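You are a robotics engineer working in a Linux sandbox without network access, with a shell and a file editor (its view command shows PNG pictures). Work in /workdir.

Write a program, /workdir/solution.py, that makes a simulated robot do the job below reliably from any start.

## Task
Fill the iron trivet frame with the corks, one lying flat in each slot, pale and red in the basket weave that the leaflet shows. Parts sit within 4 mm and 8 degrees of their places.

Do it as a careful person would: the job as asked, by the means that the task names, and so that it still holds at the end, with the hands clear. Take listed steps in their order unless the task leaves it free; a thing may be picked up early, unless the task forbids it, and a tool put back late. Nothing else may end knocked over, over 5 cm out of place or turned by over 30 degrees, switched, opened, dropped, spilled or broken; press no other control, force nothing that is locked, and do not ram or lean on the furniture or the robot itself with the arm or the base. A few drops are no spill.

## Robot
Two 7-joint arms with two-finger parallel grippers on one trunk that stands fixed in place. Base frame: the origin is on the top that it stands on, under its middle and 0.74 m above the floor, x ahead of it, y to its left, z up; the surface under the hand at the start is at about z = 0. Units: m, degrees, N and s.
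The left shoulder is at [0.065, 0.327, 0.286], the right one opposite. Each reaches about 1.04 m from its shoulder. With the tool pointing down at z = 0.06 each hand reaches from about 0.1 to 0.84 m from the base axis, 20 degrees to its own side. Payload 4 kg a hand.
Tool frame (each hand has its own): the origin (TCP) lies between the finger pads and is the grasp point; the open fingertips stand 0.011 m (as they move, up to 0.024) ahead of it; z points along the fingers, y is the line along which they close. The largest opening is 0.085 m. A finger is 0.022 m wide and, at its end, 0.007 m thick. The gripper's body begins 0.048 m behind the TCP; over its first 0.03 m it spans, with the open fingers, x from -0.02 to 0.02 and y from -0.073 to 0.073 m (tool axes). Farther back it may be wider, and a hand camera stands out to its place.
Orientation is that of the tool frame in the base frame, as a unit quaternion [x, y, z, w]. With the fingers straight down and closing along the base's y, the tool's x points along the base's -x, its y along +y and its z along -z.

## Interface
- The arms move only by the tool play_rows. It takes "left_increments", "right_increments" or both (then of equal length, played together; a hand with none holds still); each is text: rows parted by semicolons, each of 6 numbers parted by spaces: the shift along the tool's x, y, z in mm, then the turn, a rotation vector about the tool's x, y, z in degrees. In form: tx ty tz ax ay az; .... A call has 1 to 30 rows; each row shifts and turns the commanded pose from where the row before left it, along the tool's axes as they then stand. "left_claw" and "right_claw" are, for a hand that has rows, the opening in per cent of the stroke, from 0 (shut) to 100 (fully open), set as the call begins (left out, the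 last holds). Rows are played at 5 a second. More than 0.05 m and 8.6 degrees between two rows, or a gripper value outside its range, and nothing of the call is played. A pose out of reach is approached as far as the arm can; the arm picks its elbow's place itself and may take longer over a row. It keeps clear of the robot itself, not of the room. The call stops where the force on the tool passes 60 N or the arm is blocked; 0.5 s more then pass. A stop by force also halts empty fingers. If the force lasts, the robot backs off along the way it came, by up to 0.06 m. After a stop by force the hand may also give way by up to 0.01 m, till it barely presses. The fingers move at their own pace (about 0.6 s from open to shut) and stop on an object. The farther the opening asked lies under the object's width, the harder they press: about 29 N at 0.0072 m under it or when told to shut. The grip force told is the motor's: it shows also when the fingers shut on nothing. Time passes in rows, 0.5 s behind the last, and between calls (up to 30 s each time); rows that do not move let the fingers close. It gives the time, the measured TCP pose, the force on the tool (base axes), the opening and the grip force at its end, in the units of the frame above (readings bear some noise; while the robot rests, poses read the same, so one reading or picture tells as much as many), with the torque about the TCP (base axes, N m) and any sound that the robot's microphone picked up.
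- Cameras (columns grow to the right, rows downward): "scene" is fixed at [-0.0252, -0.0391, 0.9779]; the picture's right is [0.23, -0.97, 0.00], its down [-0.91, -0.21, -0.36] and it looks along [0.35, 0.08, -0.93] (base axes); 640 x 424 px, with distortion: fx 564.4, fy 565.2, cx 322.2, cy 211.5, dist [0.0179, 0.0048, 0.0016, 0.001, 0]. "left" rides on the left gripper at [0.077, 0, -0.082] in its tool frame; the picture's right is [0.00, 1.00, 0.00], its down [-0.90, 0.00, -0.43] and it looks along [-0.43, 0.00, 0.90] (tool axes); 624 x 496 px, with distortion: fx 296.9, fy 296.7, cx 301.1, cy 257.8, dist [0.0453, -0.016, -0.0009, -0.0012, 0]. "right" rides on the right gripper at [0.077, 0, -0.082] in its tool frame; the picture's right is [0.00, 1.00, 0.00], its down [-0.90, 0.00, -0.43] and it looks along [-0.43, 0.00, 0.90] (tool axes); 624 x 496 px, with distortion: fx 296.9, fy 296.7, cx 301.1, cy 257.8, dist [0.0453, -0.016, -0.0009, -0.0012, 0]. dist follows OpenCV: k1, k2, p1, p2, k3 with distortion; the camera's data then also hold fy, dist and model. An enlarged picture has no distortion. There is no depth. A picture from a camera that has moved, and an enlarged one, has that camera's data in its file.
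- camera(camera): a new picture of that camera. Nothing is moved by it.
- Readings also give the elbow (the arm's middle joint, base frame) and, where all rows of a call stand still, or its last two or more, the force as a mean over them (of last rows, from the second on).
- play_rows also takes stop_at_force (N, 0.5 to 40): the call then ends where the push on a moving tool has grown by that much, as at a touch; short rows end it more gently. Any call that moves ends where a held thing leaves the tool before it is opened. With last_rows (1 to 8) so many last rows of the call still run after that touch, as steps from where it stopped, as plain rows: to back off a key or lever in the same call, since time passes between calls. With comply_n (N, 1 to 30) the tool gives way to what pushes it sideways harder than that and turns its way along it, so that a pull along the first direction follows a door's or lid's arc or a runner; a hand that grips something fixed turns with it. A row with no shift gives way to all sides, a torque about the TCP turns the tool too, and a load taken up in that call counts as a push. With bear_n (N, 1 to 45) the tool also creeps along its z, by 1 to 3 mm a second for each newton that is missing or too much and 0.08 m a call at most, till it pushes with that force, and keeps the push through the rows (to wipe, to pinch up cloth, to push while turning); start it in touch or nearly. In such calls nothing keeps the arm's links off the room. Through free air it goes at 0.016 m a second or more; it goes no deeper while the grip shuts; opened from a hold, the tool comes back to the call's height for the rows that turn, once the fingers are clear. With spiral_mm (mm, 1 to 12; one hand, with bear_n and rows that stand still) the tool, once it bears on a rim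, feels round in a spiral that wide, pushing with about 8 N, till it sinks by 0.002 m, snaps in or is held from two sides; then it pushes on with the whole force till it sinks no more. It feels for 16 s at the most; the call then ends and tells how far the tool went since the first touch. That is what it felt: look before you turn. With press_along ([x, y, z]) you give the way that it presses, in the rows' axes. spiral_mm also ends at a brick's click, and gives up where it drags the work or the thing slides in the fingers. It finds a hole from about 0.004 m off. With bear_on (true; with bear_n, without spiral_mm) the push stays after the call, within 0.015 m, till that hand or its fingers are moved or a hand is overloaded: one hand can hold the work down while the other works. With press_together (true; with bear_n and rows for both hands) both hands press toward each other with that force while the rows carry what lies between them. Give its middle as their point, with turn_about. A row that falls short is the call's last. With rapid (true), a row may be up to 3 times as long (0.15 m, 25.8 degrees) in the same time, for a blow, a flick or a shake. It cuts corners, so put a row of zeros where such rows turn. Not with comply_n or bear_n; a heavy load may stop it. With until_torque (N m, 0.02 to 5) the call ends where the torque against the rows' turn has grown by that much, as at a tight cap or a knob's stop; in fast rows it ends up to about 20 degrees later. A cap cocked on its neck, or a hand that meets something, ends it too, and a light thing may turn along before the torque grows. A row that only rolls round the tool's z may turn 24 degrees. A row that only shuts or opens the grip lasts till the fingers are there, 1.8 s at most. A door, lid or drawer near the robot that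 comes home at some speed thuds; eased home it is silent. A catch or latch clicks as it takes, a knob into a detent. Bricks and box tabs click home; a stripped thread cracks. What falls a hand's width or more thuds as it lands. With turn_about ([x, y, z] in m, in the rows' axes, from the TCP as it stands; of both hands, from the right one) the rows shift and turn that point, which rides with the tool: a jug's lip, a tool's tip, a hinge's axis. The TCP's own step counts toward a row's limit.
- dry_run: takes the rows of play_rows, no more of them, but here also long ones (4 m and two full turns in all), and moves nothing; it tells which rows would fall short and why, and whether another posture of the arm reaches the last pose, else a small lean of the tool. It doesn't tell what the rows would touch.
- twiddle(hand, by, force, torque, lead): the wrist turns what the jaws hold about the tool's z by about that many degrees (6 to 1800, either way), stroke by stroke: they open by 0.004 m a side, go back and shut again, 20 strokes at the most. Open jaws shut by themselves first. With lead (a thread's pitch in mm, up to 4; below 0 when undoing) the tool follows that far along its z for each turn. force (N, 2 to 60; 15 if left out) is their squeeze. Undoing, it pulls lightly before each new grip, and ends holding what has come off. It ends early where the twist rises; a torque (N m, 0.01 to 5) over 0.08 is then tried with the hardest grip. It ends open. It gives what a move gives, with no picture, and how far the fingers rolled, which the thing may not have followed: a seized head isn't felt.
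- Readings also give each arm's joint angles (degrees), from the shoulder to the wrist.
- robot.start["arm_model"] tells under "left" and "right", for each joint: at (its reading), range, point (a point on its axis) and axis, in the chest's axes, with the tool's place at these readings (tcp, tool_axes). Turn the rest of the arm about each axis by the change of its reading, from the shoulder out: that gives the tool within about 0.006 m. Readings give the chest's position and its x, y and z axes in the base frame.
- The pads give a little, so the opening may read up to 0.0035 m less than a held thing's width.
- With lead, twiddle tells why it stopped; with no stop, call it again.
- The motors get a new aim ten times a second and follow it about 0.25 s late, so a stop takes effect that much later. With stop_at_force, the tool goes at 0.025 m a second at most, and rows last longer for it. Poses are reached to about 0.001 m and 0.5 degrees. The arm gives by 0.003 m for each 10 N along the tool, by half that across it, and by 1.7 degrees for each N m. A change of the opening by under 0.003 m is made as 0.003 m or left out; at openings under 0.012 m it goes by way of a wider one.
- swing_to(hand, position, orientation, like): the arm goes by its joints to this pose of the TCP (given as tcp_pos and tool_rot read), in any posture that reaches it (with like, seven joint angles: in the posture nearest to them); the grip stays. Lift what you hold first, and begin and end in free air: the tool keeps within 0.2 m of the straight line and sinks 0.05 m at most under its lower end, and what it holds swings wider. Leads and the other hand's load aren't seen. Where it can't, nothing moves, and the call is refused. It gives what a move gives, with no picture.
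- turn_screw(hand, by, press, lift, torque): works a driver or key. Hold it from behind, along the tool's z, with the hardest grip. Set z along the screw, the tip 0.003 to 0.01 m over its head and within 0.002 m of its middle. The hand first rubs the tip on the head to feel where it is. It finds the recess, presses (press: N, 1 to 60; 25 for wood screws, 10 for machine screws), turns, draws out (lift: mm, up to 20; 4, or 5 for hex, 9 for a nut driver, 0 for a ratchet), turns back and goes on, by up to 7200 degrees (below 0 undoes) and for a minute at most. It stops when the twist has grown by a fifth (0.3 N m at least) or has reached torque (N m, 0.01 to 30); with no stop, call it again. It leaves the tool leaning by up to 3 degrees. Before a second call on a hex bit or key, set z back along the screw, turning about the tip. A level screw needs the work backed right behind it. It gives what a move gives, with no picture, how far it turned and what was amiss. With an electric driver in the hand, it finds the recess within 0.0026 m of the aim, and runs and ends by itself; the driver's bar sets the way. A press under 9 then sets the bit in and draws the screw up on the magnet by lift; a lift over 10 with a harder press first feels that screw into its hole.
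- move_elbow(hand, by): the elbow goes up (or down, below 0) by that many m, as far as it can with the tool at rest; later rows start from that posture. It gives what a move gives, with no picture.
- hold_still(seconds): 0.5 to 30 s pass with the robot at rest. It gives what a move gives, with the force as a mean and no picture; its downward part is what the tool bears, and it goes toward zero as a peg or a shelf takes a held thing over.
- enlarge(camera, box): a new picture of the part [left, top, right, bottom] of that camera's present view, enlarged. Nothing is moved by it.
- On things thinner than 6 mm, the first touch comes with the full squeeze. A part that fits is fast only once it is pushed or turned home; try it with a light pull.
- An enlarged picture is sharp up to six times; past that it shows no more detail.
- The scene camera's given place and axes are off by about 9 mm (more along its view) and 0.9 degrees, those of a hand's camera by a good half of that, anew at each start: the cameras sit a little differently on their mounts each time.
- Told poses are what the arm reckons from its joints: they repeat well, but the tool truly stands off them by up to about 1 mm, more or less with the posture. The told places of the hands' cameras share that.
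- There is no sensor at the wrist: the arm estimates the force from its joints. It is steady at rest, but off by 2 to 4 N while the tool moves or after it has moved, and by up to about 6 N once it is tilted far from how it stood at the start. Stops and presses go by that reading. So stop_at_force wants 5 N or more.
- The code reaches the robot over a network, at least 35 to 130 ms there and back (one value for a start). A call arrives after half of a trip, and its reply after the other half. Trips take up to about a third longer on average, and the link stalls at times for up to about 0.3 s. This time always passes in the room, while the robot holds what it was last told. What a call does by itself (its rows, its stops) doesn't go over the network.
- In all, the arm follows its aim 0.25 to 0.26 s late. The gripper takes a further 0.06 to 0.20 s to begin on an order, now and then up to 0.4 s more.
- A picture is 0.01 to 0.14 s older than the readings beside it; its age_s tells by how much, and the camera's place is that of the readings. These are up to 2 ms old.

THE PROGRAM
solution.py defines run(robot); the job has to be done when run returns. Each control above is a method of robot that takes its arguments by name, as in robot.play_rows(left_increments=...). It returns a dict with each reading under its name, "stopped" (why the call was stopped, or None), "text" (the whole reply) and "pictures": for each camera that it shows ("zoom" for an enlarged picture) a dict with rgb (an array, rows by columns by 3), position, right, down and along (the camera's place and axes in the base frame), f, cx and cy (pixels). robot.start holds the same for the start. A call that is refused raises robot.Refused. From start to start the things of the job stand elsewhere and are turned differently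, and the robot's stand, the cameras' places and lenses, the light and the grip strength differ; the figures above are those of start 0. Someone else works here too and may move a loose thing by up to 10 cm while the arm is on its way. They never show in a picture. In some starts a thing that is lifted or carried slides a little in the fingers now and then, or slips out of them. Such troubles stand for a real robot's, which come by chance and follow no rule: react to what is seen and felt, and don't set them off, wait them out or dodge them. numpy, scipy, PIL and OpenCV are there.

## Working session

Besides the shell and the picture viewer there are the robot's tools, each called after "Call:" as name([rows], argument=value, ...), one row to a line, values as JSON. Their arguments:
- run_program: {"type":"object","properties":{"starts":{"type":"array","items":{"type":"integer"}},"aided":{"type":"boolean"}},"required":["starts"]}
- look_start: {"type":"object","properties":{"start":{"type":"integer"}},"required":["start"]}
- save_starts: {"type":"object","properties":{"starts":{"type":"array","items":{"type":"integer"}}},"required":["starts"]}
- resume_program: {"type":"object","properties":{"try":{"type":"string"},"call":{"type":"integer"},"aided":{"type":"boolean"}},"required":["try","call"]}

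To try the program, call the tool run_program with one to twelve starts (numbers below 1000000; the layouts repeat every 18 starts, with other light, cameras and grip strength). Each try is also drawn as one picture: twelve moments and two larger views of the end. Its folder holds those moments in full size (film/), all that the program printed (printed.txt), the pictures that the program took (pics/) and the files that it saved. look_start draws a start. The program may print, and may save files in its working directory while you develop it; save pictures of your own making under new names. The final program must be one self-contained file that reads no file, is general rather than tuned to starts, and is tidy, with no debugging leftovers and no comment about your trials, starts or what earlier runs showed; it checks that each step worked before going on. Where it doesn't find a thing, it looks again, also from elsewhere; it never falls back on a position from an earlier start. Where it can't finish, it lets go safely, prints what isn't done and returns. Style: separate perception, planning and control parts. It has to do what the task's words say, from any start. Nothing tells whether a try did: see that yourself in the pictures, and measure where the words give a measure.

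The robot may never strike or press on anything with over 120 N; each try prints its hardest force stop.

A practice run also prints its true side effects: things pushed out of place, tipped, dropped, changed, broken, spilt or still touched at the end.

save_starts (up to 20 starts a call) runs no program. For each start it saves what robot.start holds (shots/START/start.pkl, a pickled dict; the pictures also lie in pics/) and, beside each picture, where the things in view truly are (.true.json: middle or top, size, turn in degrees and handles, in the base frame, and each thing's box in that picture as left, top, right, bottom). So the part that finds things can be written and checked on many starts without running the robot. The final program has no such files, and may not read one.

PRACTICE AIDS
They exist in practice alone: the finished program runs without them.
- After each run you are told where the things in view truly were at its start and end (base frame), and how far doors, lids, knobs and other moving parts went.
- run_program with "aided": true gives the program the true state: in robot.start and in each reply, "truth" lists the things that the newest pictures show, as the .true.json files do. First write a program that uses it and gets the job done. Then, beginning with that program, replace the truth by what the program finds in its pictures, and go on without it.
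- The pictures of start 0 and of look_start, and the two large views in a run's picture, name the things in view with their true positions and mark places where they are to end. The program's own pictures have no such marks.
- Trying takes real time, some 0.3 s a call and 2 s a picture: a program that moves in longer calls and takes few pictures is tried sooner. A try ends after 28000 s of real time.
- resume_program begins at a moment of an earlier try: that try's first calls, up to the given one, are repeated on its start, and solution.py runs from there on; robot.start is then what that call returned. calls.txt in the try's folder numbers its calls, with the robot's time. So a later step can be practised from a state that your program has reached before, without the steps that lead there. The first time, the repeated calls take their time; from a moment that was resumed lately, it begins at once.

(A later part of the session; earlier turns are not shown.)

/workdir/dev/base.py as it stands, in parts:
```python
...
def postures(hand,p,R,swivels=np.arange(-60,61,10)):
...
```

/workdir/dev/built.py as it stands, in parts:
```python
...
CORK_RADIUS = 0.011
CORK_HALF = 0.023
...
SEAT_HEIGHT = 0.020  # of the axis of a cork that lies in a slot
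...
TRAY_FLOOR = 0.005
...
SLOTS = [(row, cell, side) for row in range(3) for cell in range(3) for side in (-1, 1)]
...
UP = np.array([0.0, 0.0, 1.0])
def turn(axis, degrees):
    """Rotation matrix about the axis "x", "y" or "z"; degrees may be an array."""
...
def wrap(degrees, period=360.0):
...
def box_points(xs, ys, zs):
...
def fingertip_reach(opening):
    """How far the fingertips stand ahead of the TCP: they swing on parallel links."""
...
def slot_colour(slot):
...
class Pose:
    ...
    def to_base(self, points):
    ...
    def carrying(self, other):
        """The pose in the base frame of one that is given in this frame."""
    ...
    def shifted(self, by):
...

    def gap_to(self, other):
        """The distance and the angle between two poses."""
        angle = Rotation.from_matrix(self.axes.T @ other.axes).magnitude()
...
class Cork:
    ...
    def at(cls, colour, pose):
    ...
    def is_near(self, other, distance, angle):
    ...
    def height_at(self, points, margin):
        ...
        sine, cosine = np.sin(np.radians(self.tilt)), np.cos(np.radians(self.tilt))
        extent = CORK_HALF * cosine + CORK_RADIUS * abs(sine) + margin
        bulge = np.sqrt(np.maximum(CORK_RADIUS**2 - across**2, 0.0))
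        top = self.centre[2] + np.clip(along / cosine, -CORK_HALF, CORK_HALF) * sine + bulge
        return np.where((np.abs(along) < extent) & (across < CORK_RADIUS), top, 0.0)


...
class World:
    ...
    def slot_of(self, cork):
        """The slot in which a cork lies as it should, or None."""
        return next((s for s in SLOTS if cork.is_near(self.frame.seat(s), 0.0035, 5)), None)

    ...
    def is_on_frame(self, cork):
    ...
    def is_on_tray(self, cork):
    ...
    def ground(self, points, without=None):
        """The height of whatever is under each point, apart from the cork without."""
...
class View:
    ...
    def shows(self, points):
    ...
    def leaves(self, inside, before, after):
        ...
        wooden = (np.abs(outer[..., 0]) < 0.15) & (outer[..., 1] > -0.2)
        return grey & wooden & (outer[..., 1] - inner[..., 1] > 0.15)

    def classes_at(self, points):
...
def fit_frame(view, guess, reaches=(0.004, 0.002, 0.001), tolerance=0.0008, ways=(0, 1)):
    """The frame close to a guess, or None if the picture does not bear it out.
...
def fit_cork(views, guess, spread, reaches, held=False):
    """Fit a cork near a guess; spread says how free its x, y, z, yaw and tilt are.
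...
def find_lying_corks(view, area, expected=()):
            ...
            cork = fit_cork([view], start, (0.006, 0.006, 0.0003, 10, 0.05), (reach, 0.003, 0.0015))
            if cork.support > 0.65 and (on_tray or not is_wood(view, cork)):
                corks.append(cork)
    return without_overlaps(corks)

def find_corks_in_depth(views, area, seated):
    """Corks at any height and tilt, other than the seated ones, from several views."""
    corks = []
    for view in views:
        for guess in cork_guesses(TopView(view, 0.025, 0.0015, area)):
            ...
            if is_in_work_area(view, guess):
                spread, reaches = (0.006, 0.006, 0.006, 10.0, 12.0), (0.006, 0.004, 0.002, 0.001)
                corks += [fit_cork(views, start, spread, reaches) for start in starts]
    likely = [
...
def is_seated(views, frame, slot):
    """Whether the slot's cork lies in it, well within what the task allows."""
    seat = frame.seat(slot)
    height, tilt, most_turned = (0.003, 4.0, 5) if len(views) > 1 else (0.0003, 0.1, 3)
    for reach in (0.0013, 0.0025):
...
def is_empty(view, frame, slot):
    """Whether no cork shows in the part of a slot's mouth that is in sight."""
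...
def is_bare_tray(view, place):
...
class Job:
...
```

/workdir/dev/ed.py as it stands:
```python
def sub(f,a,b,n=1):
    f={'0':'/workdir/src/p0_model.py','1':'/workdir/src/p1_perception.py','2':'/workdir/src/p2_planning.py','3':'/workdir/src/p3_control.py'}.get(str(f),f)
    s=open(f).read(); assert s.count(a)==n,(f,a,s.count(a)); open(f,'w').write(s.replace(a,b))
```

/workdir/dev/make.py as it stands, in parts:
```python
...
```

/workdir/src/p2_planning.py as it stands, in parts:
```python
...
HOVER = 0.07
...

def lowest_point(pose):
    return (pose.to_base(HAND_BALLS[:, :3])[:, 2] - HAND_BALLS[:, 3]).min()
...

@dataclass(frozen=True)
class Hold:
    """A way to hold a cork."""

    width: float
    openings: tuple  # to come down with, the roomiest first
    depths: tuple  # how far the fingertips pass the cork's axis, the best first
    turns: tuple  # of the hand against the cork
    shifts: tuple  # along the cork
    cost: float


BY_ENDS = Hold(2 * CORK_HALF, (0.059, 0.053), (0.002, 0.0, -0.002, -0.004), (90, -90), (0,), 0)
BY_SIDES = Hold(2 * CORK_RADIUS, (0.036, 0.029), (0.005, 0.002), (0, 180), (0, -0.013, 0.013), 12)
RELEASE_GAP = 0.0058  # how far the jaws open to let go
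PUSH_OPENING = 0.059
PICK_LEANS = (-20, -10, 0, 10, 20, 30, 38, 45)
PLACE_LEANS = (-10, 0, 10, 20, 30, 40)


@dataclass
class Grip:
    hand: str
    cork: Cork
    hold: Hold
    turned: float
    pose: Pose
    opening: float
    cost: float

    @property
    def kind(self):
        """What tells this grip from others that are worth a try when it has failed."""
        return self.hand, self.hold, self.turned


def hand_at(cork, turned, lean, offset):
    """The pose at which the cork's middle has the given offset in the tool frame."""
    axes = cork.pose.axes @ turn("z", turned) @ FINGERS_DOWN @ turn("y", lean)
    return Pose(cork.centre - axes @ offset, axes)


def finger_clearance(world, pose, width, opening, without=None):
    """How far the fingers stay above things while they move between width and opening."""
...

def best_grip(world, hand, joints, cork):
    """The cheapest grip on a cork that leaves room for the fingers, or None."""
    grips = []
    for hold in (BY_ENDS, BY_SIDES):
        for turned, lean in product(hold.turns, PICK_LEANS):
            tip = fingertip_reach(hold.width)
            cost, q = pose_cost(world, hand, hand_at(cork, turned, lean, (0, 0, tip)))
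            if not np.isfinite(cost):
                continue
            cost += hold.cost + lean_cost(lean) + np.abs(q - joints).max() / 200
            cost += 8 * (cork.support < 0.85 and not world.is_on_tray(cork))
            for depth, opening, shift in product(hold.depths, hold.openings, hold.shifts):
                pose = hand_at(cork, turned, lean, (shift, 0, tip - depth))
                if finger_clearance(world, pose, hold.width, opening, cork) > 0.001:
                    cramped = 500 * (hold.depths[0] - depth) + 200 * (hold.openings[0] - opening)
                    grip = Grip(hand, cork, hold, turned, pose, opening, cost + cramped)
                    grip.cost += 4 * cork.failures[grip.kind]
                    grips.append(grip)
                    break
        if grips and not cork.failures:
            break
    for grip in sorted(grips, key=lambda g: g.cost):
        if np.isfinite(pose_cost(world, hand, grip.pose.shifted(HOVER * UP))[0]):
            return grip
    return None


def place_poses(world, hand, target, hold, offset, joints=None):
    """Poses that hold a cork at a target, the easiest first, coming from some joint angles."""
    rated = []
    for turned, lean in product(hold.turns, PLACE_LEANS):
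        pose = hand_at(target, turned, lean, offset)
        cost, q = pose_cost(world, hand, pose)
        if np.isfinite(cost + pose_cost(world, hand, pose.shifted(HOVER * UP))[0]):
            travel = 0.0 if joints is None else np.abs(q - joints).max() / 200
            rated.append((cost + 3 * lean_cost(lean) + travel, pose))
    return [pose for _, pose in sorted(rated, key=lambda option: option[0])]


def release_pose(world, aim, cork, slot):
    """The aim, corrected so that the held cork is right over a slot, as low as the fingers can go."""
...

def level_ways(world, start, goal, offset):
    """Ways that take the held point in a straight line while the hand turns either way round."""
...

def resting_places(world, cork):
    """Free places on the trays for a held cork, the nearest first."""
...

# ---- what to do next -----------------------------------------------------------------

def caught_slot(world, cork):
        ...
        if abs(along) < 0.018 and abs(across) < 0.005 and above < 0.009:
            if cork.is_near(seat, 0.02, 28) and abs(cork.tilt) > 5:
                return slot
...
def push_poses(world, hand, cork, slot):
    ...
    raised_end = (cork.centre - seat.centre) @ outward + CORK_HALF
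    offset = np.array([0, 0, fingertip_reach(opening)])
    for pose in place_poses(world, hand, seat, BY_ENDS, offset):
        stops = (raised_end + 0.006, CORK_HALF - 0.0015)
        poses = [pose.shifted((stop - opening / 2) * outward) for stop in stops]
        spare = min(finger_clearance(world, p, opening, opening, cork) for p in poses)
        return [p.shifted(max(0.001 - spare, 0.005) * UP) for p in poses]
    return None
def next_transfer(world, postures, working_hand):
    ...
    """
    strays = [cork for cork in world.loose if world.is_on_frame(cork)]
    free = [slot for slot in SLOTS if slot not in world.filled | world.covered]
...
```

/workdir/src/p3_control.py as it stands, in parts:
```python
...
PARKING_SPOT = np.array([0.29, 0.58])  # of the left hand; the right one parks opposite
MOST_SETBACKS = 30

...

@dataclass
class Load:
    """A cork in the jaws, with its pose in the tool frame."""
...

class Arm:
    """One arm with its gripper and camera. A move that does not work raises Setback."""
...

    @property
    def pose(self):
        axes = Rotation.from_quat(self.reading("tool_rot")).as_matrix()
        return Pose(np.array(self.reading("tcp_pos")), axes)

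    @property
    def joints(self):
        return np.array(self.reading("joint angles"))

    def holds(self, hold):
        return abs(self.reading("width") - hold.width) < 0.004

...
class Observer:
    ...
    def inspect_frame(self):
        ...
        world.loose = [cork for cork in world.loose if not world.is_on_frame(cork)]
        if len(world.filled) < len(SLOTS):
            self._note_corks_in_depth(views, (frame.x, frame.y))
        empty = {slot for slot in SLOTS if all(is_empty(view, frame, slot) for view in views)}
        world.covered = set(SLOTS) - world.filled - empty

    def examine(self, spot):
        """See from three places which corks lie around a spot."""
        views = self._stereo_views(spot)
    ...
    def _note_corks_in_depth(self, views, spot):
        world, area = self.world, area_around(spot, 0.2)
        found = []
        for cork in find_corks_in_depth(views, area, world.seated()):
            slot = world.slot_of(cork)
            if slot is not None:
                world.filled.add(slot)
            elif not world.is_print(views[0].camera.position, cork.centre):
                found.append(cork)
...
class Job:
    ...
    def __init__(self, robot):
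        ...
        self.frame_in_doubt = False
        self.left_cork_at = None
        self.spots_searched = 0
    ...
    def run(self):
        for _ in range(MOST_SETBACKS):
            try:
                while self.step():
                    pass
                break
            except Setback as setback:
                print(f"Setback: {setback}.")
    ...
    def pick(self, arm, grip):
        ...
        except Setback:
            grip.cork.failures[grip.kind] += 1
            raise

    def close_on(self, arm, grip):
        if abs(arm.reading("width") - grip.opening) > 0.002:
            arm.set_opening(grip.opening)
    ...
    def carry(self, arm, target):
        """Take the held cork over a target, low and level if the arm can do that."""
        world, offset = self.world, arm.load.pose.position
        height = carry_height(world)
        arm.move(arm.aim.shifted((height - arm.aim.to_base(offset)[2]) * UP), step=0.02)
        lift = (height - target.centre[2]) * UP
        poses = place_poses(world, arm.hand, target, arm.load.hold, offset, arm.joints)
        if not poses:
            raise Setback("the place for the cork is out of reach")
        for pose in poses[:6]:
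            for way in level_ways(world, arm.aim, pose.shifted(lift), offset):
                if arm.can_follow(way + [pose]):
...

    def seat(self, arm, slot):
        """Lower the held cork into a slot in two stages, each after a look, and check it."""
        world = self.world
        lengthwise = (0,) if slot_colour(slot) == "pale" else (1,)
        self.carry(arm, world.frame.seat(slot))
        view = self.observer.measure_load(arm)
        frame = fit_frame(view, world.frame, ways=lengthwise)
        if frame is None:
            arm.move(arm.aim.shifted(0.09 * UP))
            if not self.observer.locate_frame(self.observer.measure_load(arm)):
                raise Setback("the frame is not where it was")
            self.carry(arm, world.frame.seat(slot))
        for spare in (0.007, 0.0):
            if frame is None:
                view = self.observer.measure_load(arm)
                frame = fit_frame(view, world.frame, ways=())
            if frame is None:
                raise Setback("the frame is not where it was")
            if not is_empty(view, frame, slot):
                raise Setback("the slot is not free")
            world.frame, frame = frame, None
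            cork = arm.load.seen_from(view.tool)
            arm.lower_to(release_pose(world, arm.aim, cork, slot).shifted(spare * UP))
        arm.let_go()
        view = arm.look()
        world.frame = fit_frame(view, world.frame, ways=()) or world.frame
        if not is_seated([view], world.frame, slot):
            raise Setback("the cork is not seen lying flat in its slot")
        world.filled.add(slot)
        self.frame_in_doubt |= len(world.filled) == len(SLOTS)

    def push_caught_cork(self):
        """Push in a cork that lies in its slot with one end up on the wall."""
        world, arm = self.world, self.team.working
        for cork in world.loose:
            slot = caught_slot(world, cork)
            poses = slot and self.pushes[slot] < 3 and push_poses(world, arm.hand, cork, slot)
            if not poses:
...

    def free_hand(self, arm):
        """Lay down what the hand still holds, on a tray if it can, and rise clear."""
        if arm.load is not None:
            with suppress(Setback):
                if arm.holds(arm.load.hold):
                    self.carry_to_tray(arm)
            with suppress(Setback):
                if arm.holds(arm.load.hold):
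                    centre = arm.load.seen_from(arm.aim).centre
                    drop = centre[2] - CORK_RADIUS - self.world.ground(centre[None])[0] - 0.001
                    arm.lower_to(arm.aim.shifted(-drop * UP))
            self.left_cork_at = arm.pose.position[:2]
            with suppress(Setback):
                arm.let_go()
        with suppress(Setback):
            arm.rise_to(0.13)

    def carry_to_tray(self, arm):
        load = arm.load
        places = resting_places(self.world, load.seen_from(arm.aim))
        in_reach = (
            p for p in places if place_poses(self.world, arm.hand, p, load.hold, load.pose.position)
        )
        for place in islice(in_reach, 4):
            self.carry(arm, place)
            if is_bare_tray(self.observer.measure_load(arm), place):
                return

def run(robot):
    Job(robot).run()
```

View /workdir/my/t.png

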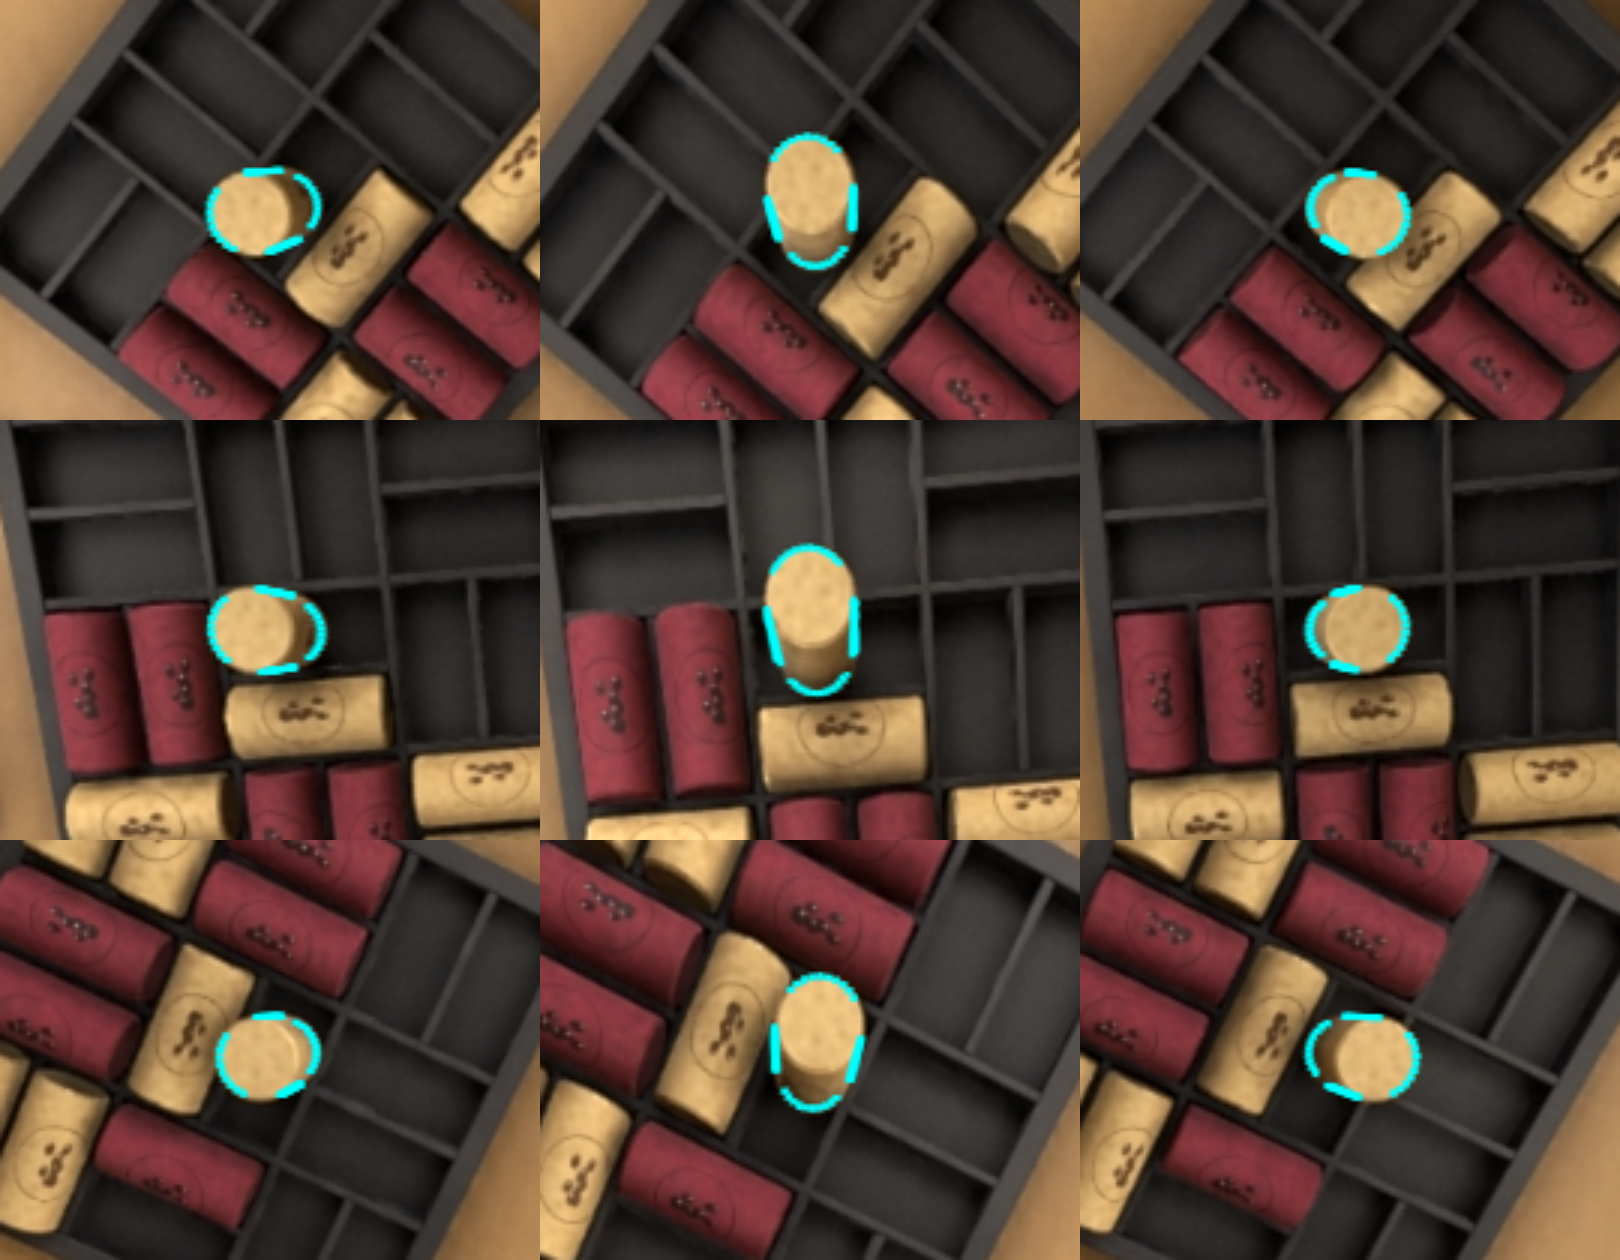

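```bash
cd /workdir/dev; cp -r ../src ../src_bak1; cat > e1.py <<'E'
from ed import sub
# ---- model
sub(0,'''    def gap_to(self, other):
        """The distance between the middles''','''    @property
    def half_height(self):
        tilt = np.radians(self.tilt)
        return CORK_HALF * abs(np.sin(tilt)) + CORK_RADIUS * abs(np.cos(tilt))

    @property
    def stands(self):
        return abs(self.tilt) > 65

    def gap_to(self, other):
        """The distance between the middles''')
sub(0,'''        extent = CORK_HALF * cosine + CORK_RADIUS * abs(sine) + margin
        bulge = np.sqrt(np.maximum(CORK_RADIUS**2 - across**2, 0.0))
        top = self.centre[2] + np.clip(along / cosine, -CORK_HALF, CORK_HALF) * sine + bulge
        return np.where((np.abs(along) < extent) & (across < CORK_RADIUS), top, 0.0)
''','''        extent = CORK_HALF * abs(cosine) + CORK_RADIUS * abs(sine) + margin
        if self.stands:
            top = self.half_height
        else:
            top = np.clip(along / cosine, -CORK_HALF, CORK_HALF) * sine
            top += np.sqrt(np.maximum(CORK_RADIUS**2 - across**2, 0.0))
        over_it = (np.abs(along) < extent) & (across < CORK_RADIUS)
        return np.where(over_it, self.centre[2] + top, 0.0)
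''')
sub(0,"cork.is_near(self.frame.seat(s), 0.0035, 5)","cork.is_near(self.frame.seat(s), 0.0035, 8)")
# ---- perception
sub(1,'''        return grey & wooden & (outer[..., 1] - inner[..., 1] > 0.15)
''','''        step = outer - inner
        return grey & wooden & (step[..., 1] > 0.15) & (step[..., 2] > -0.1)
''')
sub(1,'''def find_corks_in_depth(views, area, seated):
    """Corks at any height and tilt, other than the seated ones, from several views."""
    corks = []
''','''def standing_guesses(frame, slot):
    """Corks that stand on end in a slot."""
    seat = frame.seat(slot)
    middle = seat.centre + (CORK_HALF - CORK_RADIUS) * UP
    ways = product(("pale", "red"), (-0.011, 0.0, 0.011))
    return [Cork(colour, middle + by * seat.axis, seat.yaw, 90.0) for colour, by in ways]


def find_corks_in_depth(views, area, seated, guesses):
    """Corks at any height and tilt, other than the seated ones, from several views."""
    reaches = (0.006, 0.004, 0.002, 0.001)
    corks = [fit_cork(views, guess, (0.004, 0.004, 0.001, 5.0, 4.0), reaches) for guess in guesses]
''')
sub(1,'''                spread, reaches = (0.006, 0.006, 0.006, 10.0, 12.0), (0.006, 0.004, 0.002, 0.001)
''','''                spread = (0.006, 0.006, 0.006, 10.0, 12.0)
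''')
sub(1,"        if cork.support > 0.6\n","        if cork.support > 0.65\n")
sub(1,"(0.003, 4.0, 5) if len(views) > 1","(0.003, 4.0, 8) if len(views) > 1")
sub(1,"    height, tilt, most_turned","    height, tilt, most_turned")
sub(1,'''    """Whether the slot's cork lies in it, well within what the task allows."""''','''    """Whether the slot's cork lies in it. One end left on a wall would tilt it by 12 or more."""''')
# ---- planning
sub(2,'''def lowest_point(pose):''','''def approach_cost(world, hand, pose):
    """Like pose_cost, and inf unless the hand can also hover over the pose."""
    cost, joints = pose_cost(world, hand, pose)
    if np.isfinite(cost) and np.isfinite(pose_cost(world, hand, pose.shifted(HOVER * UP))[0]):
        return cost, joints
    return np.inf, None


def lowest_point(pose):''')
s=open('/workdir/src/p2_planning.py').read()
a=s.index('@dataclass(frozen=True)\nclass Hold'); b=s.index('def finger_clearance')
s=s[:a]+'''@dataclass(frozen=True)
class Hold:
    """A way to hold a cork."""

    width: float
    openings: tuple  # to come down with, the roomiest first
    depths: tuple  # how far the fingertips pass the cork's middle, the best first
    turns: tuple  # of the hand against the cork
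    leans: tuple = (-20, -10, 0, 10, 20, 30, 38, 45)  # of the hand about the line of its jaws
    shifts: tuple = (0.0,)  # along the cork
    cost: float = 0.0


BY_ENDS = Hold(2 * CORK_HALF, (0.059, 0.053), (0.002, 0.0, -0.002, -0.004), (90, -90))
BY_SIDES = Hold(
    2 * CORK_RADIUS, (0.036, 0.029), (0.005, 0.002), (0, 180), shifts=(0, -0.013, 0.013), cost=12
)
BY_TOP = Hold(2 * CORK_RADIUS, (0.04, 0.03), (-0.006, -0.012), (0, 90, 180, -90), (-20, -10))
PLACE_LEANS = (-10, 0, 10, 20, 30, 40)
RELEASE_GAP = 0.0058  # how far the jaws open to let go
PUSH_OPENING = 0.059


@dataclass
class Grip:
    hand: str
    cork: Cork
    hold: Hold
    turned: float
    pose: Pose
    opening: float
    cost: float

    @property
    def kind(self):
        """What tells this grip from others that are worth a try when it has failed."""
        return self.hand, self.hold, self.turned


@dataclass
class Load:
    """A cork in the jaws, with its pose in the tool frame."""

    colour: str
    hold: Hold
    pose: Pose

    def seen_from(self, tool):
        return Cork.at(self.colour, tool.carrying(self.pose))

    def level_attitudes(self):
        """The turns and leans of the hand at which the cork is level, or most nearly so."""
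        if self.hold is BY_ENDS:
            return product(BY_ENDS.turns, PLACE_LEANS)
        x, _, z = self.pose.axes[:, 0]
        level = wrap(np.degrees(np.arctan2(z, x)) - 45, 180) + 45
        nearest = sorted(BY_SIDES.leans, key=lambda lean: abs(lean - level))
        return product(BY_SIDES.turns, nearest[:2])


def usual_load(colour):
    middle = np.array([0, 0, fingertip_reach(BY_ENDS.width) - BY_ENDS.depths[0]])
    return Load(colour, BY_ENDS, Pose(middle, turn("z", 90)))


def hand_at(cork, turned, lean, offset):
    """The pose at which the cork's middle has the given offset in the tool frame."""
    basis = turn("z", cork.yaw) if cork.stands else cork.pose.axes
    axes = basis @ turn("z", turned) @ FINGERS_DOWN @ turn("y", lean)
    return Pose(cork.centre - axes @ offset, axes)


'''+s[b:]
a=s.index('def best_grip'); b=s.index('def level_ways')
s=s[:a]+'''def best_grip(world, hand, joints, cork):
    """The cheapest grip on a cork that leaves room for the fingers, or None."""
    grips = []
    for hold in (BY_TOP,) if cork.stands else (BY_ENDS, BY_SIDES):
        tip = fingertip_reach(hold.width)
        for turned, lean in product(hold.turns, hold.leans):
            cost, q = approach_cost(world, hand, hand_at(cork, turned, lean, (0, 0, tip)))
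            if not np.isfinite(cost):
                continue
            cost += hold.cost + lean_cost(lean) + np.abs(q - joints).max() / 200
            cost += 8 * (cork.support < 0.85 and not world.is_on_tray(cork))
            for depth, opening, shift in product(hold.depths, hold.openings, hold.shifts):
                pose = hand_at(cork, turned, lean, (shift, 0, tip - depth))
                if finger_clearance(world, pose, hold.width, opening, cork) > 0.001:
                    cramped = 500 * (hold.depths[0] - depth) + 200 * (hold.openings[0] - opening)
                    grip = Grip(hand, cork, hold, turned, pose, opening, cost + cramped)
                    grip.cost += 4 * cork.failures[grip.kind]
                    grips.append(grip)
                    break
        if grips and not cork.failures:
            break
    return min(grips, key=lambda grip: grip.cost, default=None)


def place_poses(world, hand, target, load, joints=None):
    """Poses that hold a load at a target, the easiest first, coming from some joint angles."""
    rated = []
    for turned, lean in load.level_attitudes():
        pose = hand_at(target, turned, lean, load.pose.position)
        cost, q = approach_cost(world, hand, pose)
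        if np.isfinite(cost):
            travel = 0.0 if joints is None else np.abs(q - joints).max() / 200
            rated.append((cost + 3 * lean_cost(lean) + travel, pose))
    return [pose for _, pose in sorted(rated, key=lambda option: option[0])]


def release_pose(world, aim, cork, seat):
    """The aim, corrected so that the held cork is right over its seat, and as low as can be."""
    twist = turn("z", wrap(seat.yaw - cork.yaw, 180))
    seated = Pose(seat.centre + twist @ (aim.position - cork.centre), twist @ aim.axes)
    spare = finger_clearance(world, seated, BY_ENDS.width, BY_ENDS.width + RELEASE_GAP)
    return seated.shifted(max(LEAST_DROP, 0.0008 - spare) * UP)


def carry_height(world, cork):
    """The height at which the middle of a carried cork passes over everything."""
    tops = [other.centre[2] + other.half_height for other in world.loose]
    return max(tops + [SEAT_HEIGHT + CORK_RADIUS]) + cork.half_height + 0.014


'''+s[b:]
a=s.index('def resting_places'); b=s.index('# ---- what to do next')
s=s[:a]+'''def resting_places(world, hand, joints, load):
    """Free places on the trays from which a load is easily taken up again, the nearest first."""
    cork = load.seen_from(tool_pose(hand, joints))
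    grid = box_points(*[(-0.065, 0, 0.065)] * 2, [TRAY_FLOOR + CORK_RADIUS])
    spots = [spot for tray in world.trays for spot in tray.pose.to_base(grid)]
    free = [s for s in spots if all(np.linalg.norm(s - c.centre) > 0.058 for c in world.loose)]
    for spot in sorted(free, key=lambda spot: np.linalg.norm(spot - cork.centre)):
        for turned in (0, 90, 45, -45):
            place = Cork(cork.colour, spot, cork.yaw + turned, support=1.0)
            grip = best_grip(world, hand, joints, place)
            if grip and grip.cost < 6 and place_poses(world, hand, place, load):
                yield place
                break


'''+s[b:]
open('/workdir/src/p2_planning.py','w').write(s)
sub(2,"abs(cork.tilt) > 5:","abs(cork.tilt) > 8:")
sub(2,'''    offset = np.array([0, 0, fingertip_reach(opening)])
    for pose in place_poses(world, hand, seat, BY_ENDS, offset):
''','''    for pose in place_poses(world, hand, seat, usual_load(seat.colour)):
''')
sub(2,"max(0.001 - spare, 0.005) * UP","max(0.001 - spare, 0.004) * UP")
s=open('/workdir/src/p2_planning.py').read()
a=s.index('    strays = [cork for cork in world.loose if world.is_on_frame')
s=s[:a]+'''    strays = sorted(filter(world.is_on_frame, world.loose), key=lambda cork: -cork.support)
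    free = [slot for slot in SLOTS if slot not in world.filled | world.covered]
    tries = [([cork], slot) for cork in strays for slot in free + sorted(world.covered)]
    for corks, slot in tries + [(world.loose, slot) for slot in free]:
        seat, grips = world.frame.seat(slot), []
        fitting = [cork for cork in corks if cork.colour == seat.colour]
        for hand, joints in postures.items():
            if fitting and place_poses(world, hand, seat, usual_load(seat.colour)):
                grips += filter(None, (best_grip(world, hand, joints, c) for c in fitting))
        if grips:
            grips.sort(key=lambda grip: grip.cost + CHANGE_OF_ARMS * (grip.hand != working_hand))
            return grips[0], slot
    return None


'''
open('/workdir/src/p2_planning.py','w').write(s)
# ---- control
s=open('/workdir/src/p3_control.py').read()
a=s.index('@dataclass\nclass Load'); b=s.index('class Arm:')
s=s[:a]+s[b:]
open('/workdir/src/p3_control.py','w').write(s)
sub(3,"MOST_SETBACKS = 30","MOST_STEPS = 160")
sub(3,'''        for _ in range(MOST_SETBACKS):
            try:
                while self.step():
                    pass
                break
''','''        for _ in range(MOST_STEPS):
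            try:
                if not self.step():
                    break
''')
s=open('/workdir/src/p3_control.py').read().replace('left_cork_at','spot_in_doubt'); open('/workdir/src/p3_control.py','w').write(s)
sub(3,'''        if len(world.filled) < len(SLOTS):
            self._note_corks_in_depth(views, (frame.x, frame.y))
        empty = {slot for slot in SLOTS if all(is_empty(view, frame, slot) for view in views)}
        world.covered = set(SLOTS) - world.filled - empty
''','''        empty = {slot for slot in SLOTS if all(is_empty(view, frame, slot) for view in views)}
        world.covered = set(SLOTS) - world.filled - empty
        if len(world.filled) < len(SLOTS):
            self._note_corks_in_depth(views, (frame.x, frame.y))
''')
sub(3,'''        found = []
        for cork in find_corks_in_depth(views, area, world.seated()):
            slot = world.slot_of(cork)
            if slot is not None:
                world.filled.add(slot)
''','''        guesses = [cork for slot in world.covered for cork in standing_guesses(world.frame, slot)]
        found = []
        for cork in find_corks_in_depth(views, area, world.seated(), guesses):
            slot = world.slot_of(cork)
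            if slot is not None:
                world.filled.add(slot)
                world.covered.discard(slot)
''')
sub(3,'''            grip.cork.failures[grip.kind] += 1
            raise
''','''            grip.cork.failures[grip.kind] += 1
            if not self.world.is_on_frame(grip.cork):
                self.spot_in_doubt = grip.cork.centre[:2]
            raise
''')
sub(3,'''        world, offset = self.world, arm.load.pose.position
        height = carry_height(world)
        arm.move(arm.aim.shifted((height - arm.aim.to_base(offset)[2]) * UP), step=0.02)
        lift = (height - target.centre[2]) * UP
        poses = place_poses(world, arm.hand, target, arm.load.hold, offset, arm.joints)
''','''        world, cork = self.world, arm.load.seen_from(arm.aim)
        height = carry_height(world, cork)
        arm.move(arm.aim.shifted((height - cork.centre[2]) * UP), step=0.02)
        lift = (height - target.centre[2]) * UP
        poses = place_poses(world, arm.hand, target, arm.load, arm.joints)
''')
sub(3,"level_ways(world, arm.aim, pose.shifted(lift), offset)","level_ways(world, arm.aim, pose.shifted(lift), arm.load.pose.position)")
s=open('/workdir/src/p3_control.py').read()
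a=s.index('    def seat(self, arm, slot):'); b=s.index('    def push_caught_cork')
s=s[:a]+'''    def seat(self, arm, slot):
        """Lower the held cork into a slot in two stages, each after a look, and check it."""
        view, frame = self.bring_over(arm, slot)
        for stage, spare in enumerate((0.007, 0.0)):
            if stage > 0:
                view = self.observer.measure_load(arm)
                frame = fit_frame(view, frame, ways=())
            if frame is None:
                raise Setback("the frame is not where it was")
            if not is_empty(view, frame, slot):
                raise Setback("the slot is not free")
            cork = arm.load.seen_from(view.tool)
            release = release_pose(self.world, arm.aim, cork, frame.seat(slot))
            arm.lower_to(release.shifted(spare * UP))
        arm.let_go()
        view = arm.look()
        if not is_seated([view], fit_frame(view, frame, ways=()) or frame, slot):
            raise Setback("the cork is not seen lying flat in its slot")
        self.world.filled.add(slot)
        self.frame_in_doubt |= len(self.world.filled) == len(SLOTS)

    def bring_over(self, arm, slot):
        """Carry the cork over a slot; gives the view from there and the frame as it shows."""
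        world = self.world
        self.carry(arm, world.frame.seat(slot))
        view = self.observer.measure_load(arm)
        frame = fit_frame(view, world.frame, ways=(0,) if slot_colour(slot) == "pale" else (1,))
        if frame is not None and frame.pose.gap_to(world.frame.pose)[0] < 0.003:
            return view, frame
        arm.move(arm.aim.shifted(0.09 * UP))
        if not self.observer.locate_frame(self.observer.measure_load(arm)):
            raise Setback("the frame is not where it was")
        self.carry(arm, world.frame.seat(slot))
        view = self.observer.measure_load(arm)
        return view, fit_frame(view, world.frame, ways=())

'''+s[b:]
a=s.index('    def free_hand'); b=s.index('def run(robot)')
s=s[:a]+'''    def free_hand(self, arm):
        """Lay down what the hand still holds, on a tray if it can, and rise clear."""
        if arm.load is not None:
            for stage in (self.carry_to_tray, self.lower_to_rest):
                with suppress(Setback):
                    if arm.holds(arm.load.hold):
                        stage(arm)
            self.spot_in_doubt = arm.pose.position[:2]
            with suppress(Setback):
                arm.let_go()
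        with suppress(Setback):
            arm.rise_to(0.13)

    def carry_to_tray(self, arm):
        for place in islice(resting_places(self.world, arm.hand, arm.joints, arm.load), 4):
            self.carry(arm, place)
            if is_bare_tray(self.observer.measure_load(arm), place):
                return

    def lower_to_rest(self, arm):
        cork = arm.load.seen_from(arm.aim)
        gap = cork.centre[2] - cork.half_height - self.world.ground(cork.centre[None])[0]
        arm.lower_to(arm.aim.shifted((0.001 - gap) * UP))


'''+s[b:]
open('/workdir/src/p3_control.py','w').write(s)
E
python3 e1.py && python3 -c "
from lib import *
print(fingertip_reach(.046),fingertip_reach(.059),fingertip_reach(.022))"
```

```text
0.021999257879863246 0.01942328906062043 0.024522779087882585
```

```bash
cd /workdir; grep -v "   pic" runs/011_start16/log.txt | awk '$1>325 && $1<368' | cut -c1-150; awk '{print}' runs/011_start16/calls.txt | grep -E " 3(5[0-9]|6[01])\.[0-9]" | cut -c1-100 | head -12
cat > dev/doubt.py <<'E'
_ji=Job.__init__
def _ji2(self,robot): _ji(self,robot); self.frame_in_doubt=True
Job.__init__=_ji2
E
python3 dev/make.py tail doubt
```

```text
 330.5   letgo pos [392.  -0.  54.] yaw 170 lean -0 inhand [-5.5 -0.2 27. ] z 26.9 w 0.0465 F [0.1, -0.5, 1.2]
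 332.9 SEATED (1, 1, -1) None
 332.9  target right pale [ 280. -247.   16.] 94 0 sup 1.00 cost 0.8
 336.9 PICK right pale [ 280. -248.   16.] ends pos [ 283. -247.   36.] yaw -176 lean -10 off [ 0. -0. 20.] cost 0.7 sup 1.00 err [-0.3 -0.6  0. ]
 347.2 FAULT slip_way [350.6 -26.4  76. ]
 347.2 PRINT Setback: injected slip.
 347.2   letgo pos [361.   6.  76.] yaw 170 lean -0 inhand [ 0.  0. 20.] z 55.7 w 0.0372 F [-0.1, -0.2, 0.2]
 352.0 EXAMINE (array([0.4, 0. ]),)
 361.7 MOVED pale cork [0.36, -0.001, 0.032] 64.0 180
 366.4 STATE frame [373.    2.9  79.7] filled 9 covered set() trays [array([339., 297.,  89.]), array([ 276., -252.,    3.])] boards [array([503., -13
 366.4 INSPECT_FRAME ()
222 350.9 s play_rows
223 352.0 s play_rows
224 360.4 s swing_to
225 361.7 s play_rows
226 361.8 s camera
1986 lines
```

Call:
resume_program(try="011_start16", call=223, aided=true)

```text
start 16: the program ran to its end; ended at 477 s after 64 calls; force stops 0; side effects: none; picture: runs/013_start16/film.png
truly, at the start (base frame, m): iron trivet frame middle [0.374, 0.003, 0.01], turned -100.0 degrees; pale cork middle [0.264, 0.297, 0.016], turned 83.0 degrees; pale cork middle [0.352, -0.243, 0.016], turned 2.0 degrees; wine-dyed cork middle [0.407, 0.22, 0.016], turned 104.0 degrees; pale cork middle [0.336, 0.373, 0.016], turned 98.0 degrees; pale cork middle [0.276, -0.172, 0.016], turned 108.0 degrees; wine-dyed cork middle [0.264, 0.373, 0.016], turned 81.0 degrees; wine-dyed cork middle [0.335, 0.221, 0.016], turned 3.0 degrees; pale cork middle [0.336, 0.297, 0.016], turned -14.0 degrees; pale cork middle [0.285, -0.323, 0.016], turned 4.0 degrees; wine-dyed cork middle [0.213, -0.328, 0.016], turned 93.0 degrees; wine-dyed cork middle [0.357,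 -0.319, 0.016], turned 98.0 degrees; pale cork middle [0.28, -0.247, 0.016], turned 4.0 degrees; pale cork middle [0.408, 0.372, 0.016], turned -8.0 degrees; wine-dyed cork middle [0.209, -0.252, 0.016], turned -11.0 degrees; wine-dyed cork middle [0.408, 0.296, 0.016], turned 5.0 degrees
truly, at the end (base frame, m): iron trivet frame middle [0.374, 0.003, 0.01], turned -100.0 degrees; pale cork middle [0.403, -0.056, 0.02], turned -10.0 degrees; pale cork middle [0.447, 0.043, 0.02], turned 170.0 degrees; wine-dyed cork middle [0.363, -0.061, 0.02], turned 79.0 degrees; wine-dyed cork middle [0.416, 0.111, 0.011], turned 92.0 degrees; pale cork middle [0.421, 0.048, 0.02], turned 170.0 degrees; pale cork middle [0.276, -0.172, 0.016], turned 108.0 degrees; wine-dyed cork middle [0.367, -0.036, 0.02], turned 80.0 degrees; wine-dyed cork middle [0.422, -0.019, 0.02], turned -100.0 degrees; pale cork middle [0.428, -0.06, 0.02], turned -10.0 degrees; pale cork middle [0.285, -0.323, 0.016], turned 4.0 degrees; wine-dyed cork middle [0.213, -0.328, 0.016], turned 93.0 degrees; wine-dyed cork middle [0.357, -0.319, 0.016], turned 98.0 degrees; pale cork middle [0.345, -0.237, 0.016], turned 155.0 degrees; pale cork middle [0.408, 0.372, 0.016], turned -8.0 degrees; wine-dyed cork middle [0.209, -0.252, 0.016], turned -11.0 degrees
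k: no clear way for the right arm.
Setback: no clear way for the right arm.
Setback: no clear way for the right arm.
Setback: no clear way for the right arm.
Setback: no clear way for the right arm.
Setback: no clear way for the right arm.
Setback: no clear way for the right arm.
Setback: no clear way for the right arm.
Setback: no clear way for the right arm.
Setback: no clear way for the right arm.
Setback: no clear way for the right arm.
Setback: no clear way for the right arm.
Setback: no clear way for the right arm.
Setback: no clear way for the right arm.
Setback: no clear way for the right arm.
Setback: no clear way for the right arm.
Setback: no clear way for the right arm.
Setback: no clear way for the right arm.
Setback: no clear way for the right arm.
Setback: no clear way for the right arm.
Setback: no clear way for the right arm.
Setback: no clear way for the right arm.
Setback: no clear way for the right arm.
Setback: no clear way for the right arm.
Setback: no clear way for the right arm.
Setback: no clear way for the right arm.
Setback: no clear way for the right arm.
Setback: no clear way for the right arm.
Setback: no clear way for the right arm.
Setback: no clear way for the right arm.
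Setback: no clear way for the right arm.
Setback: no clear way for the right arm.
Setback: no clear way for the right arm.
Setback: no clear way for the right arm.
Setback: no clear way for the right arm.
Setback: no clear way for the right arm.
Setback: no clear way for the right arm.
Setback: no clear way for the right arm.
Setback: no clear way for the right arm.
Setback: no clear way for the right arm.
Setback: no clear way for the right arm.
Setback: no clear way for the right arm.
Setback: no clear way for the right arm.
Setback: no clear way for the right arm.
Setback: no clear way for the right arm.
Setback: no clear way for the right arm.
Setback: no clear way for the right arm.
Setback: no clear way for the right arm.
Setback: no clear way for the right arm.
Setback: no clear way for the right arm.
Setback: no clear way for the right arm.
Not done: no pale cork in row 2, cell 2.
Not done: no red cork in row 2, cell 3.
Not done: no red cork in row 2, cell 3.
Not done: no pale cork in row 3, cell 1.
Not done: no pale cork in row 3, cell 1.
Not done: no red cork in row 3, cell 2.
Not done: no red cork in row 3, cell 2.
Not done: no pale cork in row 3, cell 3.
Not done: no pale cork in row 3, cell 3.
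TRUTH worst mm/deg [317.4  89. ] n 15 clock 468.5
```

```bash
cd /workdir; grep -v "   pic" runs/013_start16/log.txt | head -40 | sed 's/trays.*boards/boards/; s/array//g' | cut -c1-300; grep -c "" runs/013_start16/log.txt
```

```text
   0.0 SURVEY ()
 354.0 PARK left
 394.4 STATE frame [372.6  -0.5  79.6] filled 0 covered set() boards [([503., -13.,   1., 225.])] loose Counter({'pale': 4, 'red': 4}) [('red', ([417., 109.,  11.]), 2, 0, 0.96)]
 394.4 INSPECT_FRAME ()
 413.3 CAL (([ 4.2, -1.9,  4.7]), [-0.07, 0.25, -0.1], ([373.7,   3. ,  79.8]))
 421.8 STATE frame [373.7   2.9  79.8] filled 9 covered {(1, 1, 1)} boards [([503., -13.,   1., 225.])] loose Counter({'pale': 5, 'red': 4}) [('red', ([416., 111.,  12.]), 182, 1, 0.88), ('pale', ([359.,  -1.,  34.]), 76, 90, 0.72)]
 421.8  target right pale [359.  -1.  34.] 76 90 sup 0.72 cost 8.8
 435.2 PICK right pale [362.  -1.  34.] SIDES pos [357.   0.  64.] yaw -14 lean -10 off [-0.   0.  30.5] cost 8.7 sup 0.77 err [ 1.8 -0.1  2.4]
 465.2   letgo pos [ 349. -231.   54.] yaw 65 lean 38 inhand [-0.   0.  30.5] z 30.0 w 0.0215 F [0.5, 1.0, -1.5]
 468.5 EXAMINE (([ 0.3, -0.2]),)
 468.5 PRINT Setback: no clear way for the right arm.
 468.5 INSPECT_FRAME ()
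 468.5 PRINT Setback: no clear way for the right arm.
 468.5 INSPECT_FRAME ()
 468.5 PRINT Setback: no clear way for the right arm.
 468.5 INSPECT_FRAME ()
 468.5 PRINT Setback: no clear way for the right arm.
 468.5 INSPECT_FRAME ()
 468.5 PRINT Setback: no clear way for the right arm.
 468.5 INSPECT_FRAME ()
 468.5 PRINT Setback: no clear way for the right arm.
 468.5 INSPECT_FRAME ()
 468.5 PRINT Setback: no clear way for the right arm.
 468.5 INSPECT_FRAME ()
 468.5 PRINT Setback: no clear way for the right arm.
 468.5 INSPECT_FRAME ()
 468.5 PRINT Setback: no clear way for the right arm.
 468.5 INSPECT_FRAME ()
 468.5 PRINT Setback: no clear way for the right arm.
 468.5 INSPECT_FRAME ()
 468.5 PRINT Setback: no clear way for the right arm.
 468.5 INSPECT_FRAME ()
 468.5 PRINT Setback: no clear way for the right arm.
 468.5 INSPECT_FRAME ()
 468.5 PRINT Setback: no clear way for the right arm.
 468.5 INSPECT_FRAME ()
 468.5 PRINT Setback: no clear way for the right arm.
 468.5 INSPECT_FRAME ()
 468.5 PRINT Setback: no clear way for the right arm.
 468.5 INSPECT_FRAME ()
352
```

```bash
cd /workdir; tail -8 runs/013_start16/calls.txt; cat > solution.py <<'E'
def run(robot):
    print({k:v for k,v in robot.start.items() if k.startswith('right') or k.startswith('left_j')})
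E
```

```text
280 457.0 s dry_run
281 462.6 s play_rows
282 462.6 s camera
283 465.2 s play_rows
284 466.4 s play_rows
285 467.5 s play_rows
286 468.5 s play_rows
287 476.8 s camera
```

Call:
resume_program(try="013_start16", call=286)

```text
start 16: the program ran to its end; ended at 468 s after 0 calls; force stops 0; side effects: none; picture: runs/014_start16/film.png
truly, at the start (base frame, m): iron trivet frame middle [0.374, 0.003, 0.01], turned -100.0 degrees; pale cork middle [0.264, 0.297, 0.016], turned 83.0 degrees; pale cork middle [0.352, -0.243, 0.016], turned 2.0 degrees; wine-dyed cork middle [0.407, 0.22, 0.016], turned 104.0 degrees; pale cork middle [0.336, 0.373, 0.016], turned 98.0 degrees; pale cork middle [0.276, -0.172, 0.016], turned 108.0 degrees; wine-dyed cork middle [0.264, 0.373, 0.016], turned 81.0 degrees; wine-dyed cork middle [0.335, 0.221, 0.016], turned 3.0 degrees; pale cork middle [0.336, 0.297, 0.016], turned -14.0 degrees; pale cork middle [0.285, -0.323, 0.016], turned 4.0 degrees; wine-dyed cork middle [0.213, -0.328, 0.016], turned 93.0 degrees; wine-dyed cork middle [0.357, -0.319, 0.016], turned 98.0 degrees; pale cork middle [0.28, -0.247, 0.016], turned 4.0 degrees; pale cork middle [0.408, 0.372, 0.016], turned -8.0 degrees; wine-dyed cork middle [0.209, -0.252, 0.016], turned -11.0 degrees; wine-dyed cork middle [0.408, 0.296, 0.016], turned 5.0 degrees
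truly, at the end (base frame, m): iron trivet frame middle [0.374, 0.003, 0.01], turned -100.0 degrees; pale cork middle [0.403, -0.056, 0.02], turned -10.0 degrees; pale cork middle [0.447, 0.043, 0.02], turned 170.0 degrees; wine-dyed cork middle [0.363, -0.061, 0.02], turned 79.0 degrees; wine-dyed cork middle [0.416, 0.111, 0.011], turned 92.0 degrees; pale cork middle [0.421, 0.048, 0.02], turned 170.0 degrees; pale cork middle [0.276, -0.172, 0.016], turned 108.0 degrees; wine-dyed cork middle [0.367, -0.036, 0.02], turned 80.0 degrees; wine-dyed cork middle [0.422, -0.019, 0.02], turned -100.0 degrees; pale cork middle [0.428, -0.06, 0.02], turned -10.0 degrees; pale cork middle [0.285, -0.323, 0.016], turned 4.0 degrees; wine-dyed cork middle [0.213, -0.328, 0.016], turned 93.0 degrees; wine-dyed cork middle [0.357, -0.319, 0.016], turned 98.0 degrees; pale cork middle [0.345, -0.237, 0.016], turned 155.0 degrees; pale cork middle [0.408, 0.372, 0.016], turned -8.0 degrees; wine-dyed cork middle [0.209, -0.252, 0.016], turned -11.0 degrees
{'left_joint angles': [-17.9, 17.8, 24.6, 74.5, 2.6, 100.2, -137.5], 'right_tcp_pos': [0.3477, -0.2307, 0.1304], 'right_tool_rot': [-0.51, 0.797, -0.174, -0.273], 'right_contact_force': [1.1, 1.5, -3.1], 'right_wrist_torque': [-0.49, 0.29, 0.07], 'right_width': 0.0275, 'right_gripper_force': 0.0, 'right_joint angles': [25.1, 39.4, -17.0, 102.5, -154.7, -77.7, 9.4], 'right_elbow': [0.3032, -0.2231, 0.612], "right joints allow a turn about the tool's z of": [210.0, -210.0]}
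```

```bash
cd /workdir; tail -22 runs/013_start16/calls.txt; grep -n -A6 "PICK" runs/013_start16/log.txt | head -12 | cut -c1-150; python3 -c "
import pickle
s=pickle.load(open('shots/0/start.pkl','rb'))
for j in s['arm_model']['right']['joints'] if 'joints' in s['arm_model']['right'] else s['arm_model']['right'].items(): print(j)
" | cut -c1-200; ls runs/013_start16/film | head -20
```

```text
266 440.7 s play_rows
267 441.8 s play_rows
268 441.9 s dry_run
269 445.8 s play_rows
270 445.9 s camera
271 446.9 s play_rows
272 446.9 s dry_run
273 452.5 s play_rows
274 452.5 s camera
275 453.5 s play_rows
276 453.6 s dry_run
277 455.9 s play_rows
278 456.0 s camera
279 457.0 s play_rows
280 457.0 s dry_run
281 462.6 s play_rows
282 462.6 s camera
283 465.2 s play_rows
284 466.4 s play_rows
285 467.5 s play_rows
286 468.5 s play_rows
287 476.8 s camera
21: 435.2 PICK right pale [362.  -1.  34.] SIDES pos [357.   0.  64.] yaw -14 lean -10 off [-0.   0.  30.5] cost 8.7 sup 0.77 err [ 1.8 -0.1  2.4]
22- 445.8    pic 13 measure_load<carry_to_tray
23- 452.5    pic 14 measure_load<carry_to_tray
24- 455.9    pic 15 measure_load<carry_to_tray
25- 462.6    pic 16 measure_load<carry_to_tray
26- 465.2   letgo pos [ 349. -231.   54.] yaw 65 lean 38 inhand [-0.   0.  30.5] z 30.0 w 0.0215 F [0.5, 1.0, -1.5]
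27- 468.5 EXAMINE (array([ 0.3, -0.2]),)
('at', [42.04, 18.89, -3.48, 82.28, 1.17, 78.84, 134.45])
('range', [[-175.0, 175.0], [-126.0, 126.0], [-175.0, 175.0], [2.0, 145.0], [-175.0, 175.0], [-117.0, 117.0], [-175.0, 175.0]])
('point', [[0.06, -0.33, -0.1283], [0.0636, -0.334, 0.0], [0.1185, -0.2931, 0.1991], [0.1645, -0.243, 0.3983], [0.3032, -0.0925, 0.3581], [0.3758, -0.0182, 0.3376], [0.3758, -0.0181, 0.1702]])
('axis', [[0.0, 0.0, 1.0], [-0.6696, 0.7427, 0.0], [-0.2405, -0.2168, -0.9461], [-0.7111, 0.7028, 0.0197], [-0.687, -0.7005, 0.1932], [-0.714, 0.7001, -0.0003], [-0.0004, 0.0, 1.0]])
('slides', [False, False, False, False, False, False, False])
('tcp', [0.3758, -0.0181, 0.0281])
('tool_axes', [[-1.0, -0.0002, -0.0004], [-0.0002, 1.0, 0.0], [0.0004, 0.0, -1.0]])
00_0s.png
01_29s.png
02_51s.png
03_77s.png
04_96s.png
05_123s.png
06_160s.png
07_229s.png
08_274s.png
09_342s.png
10_416s.png
11_477s.png
```

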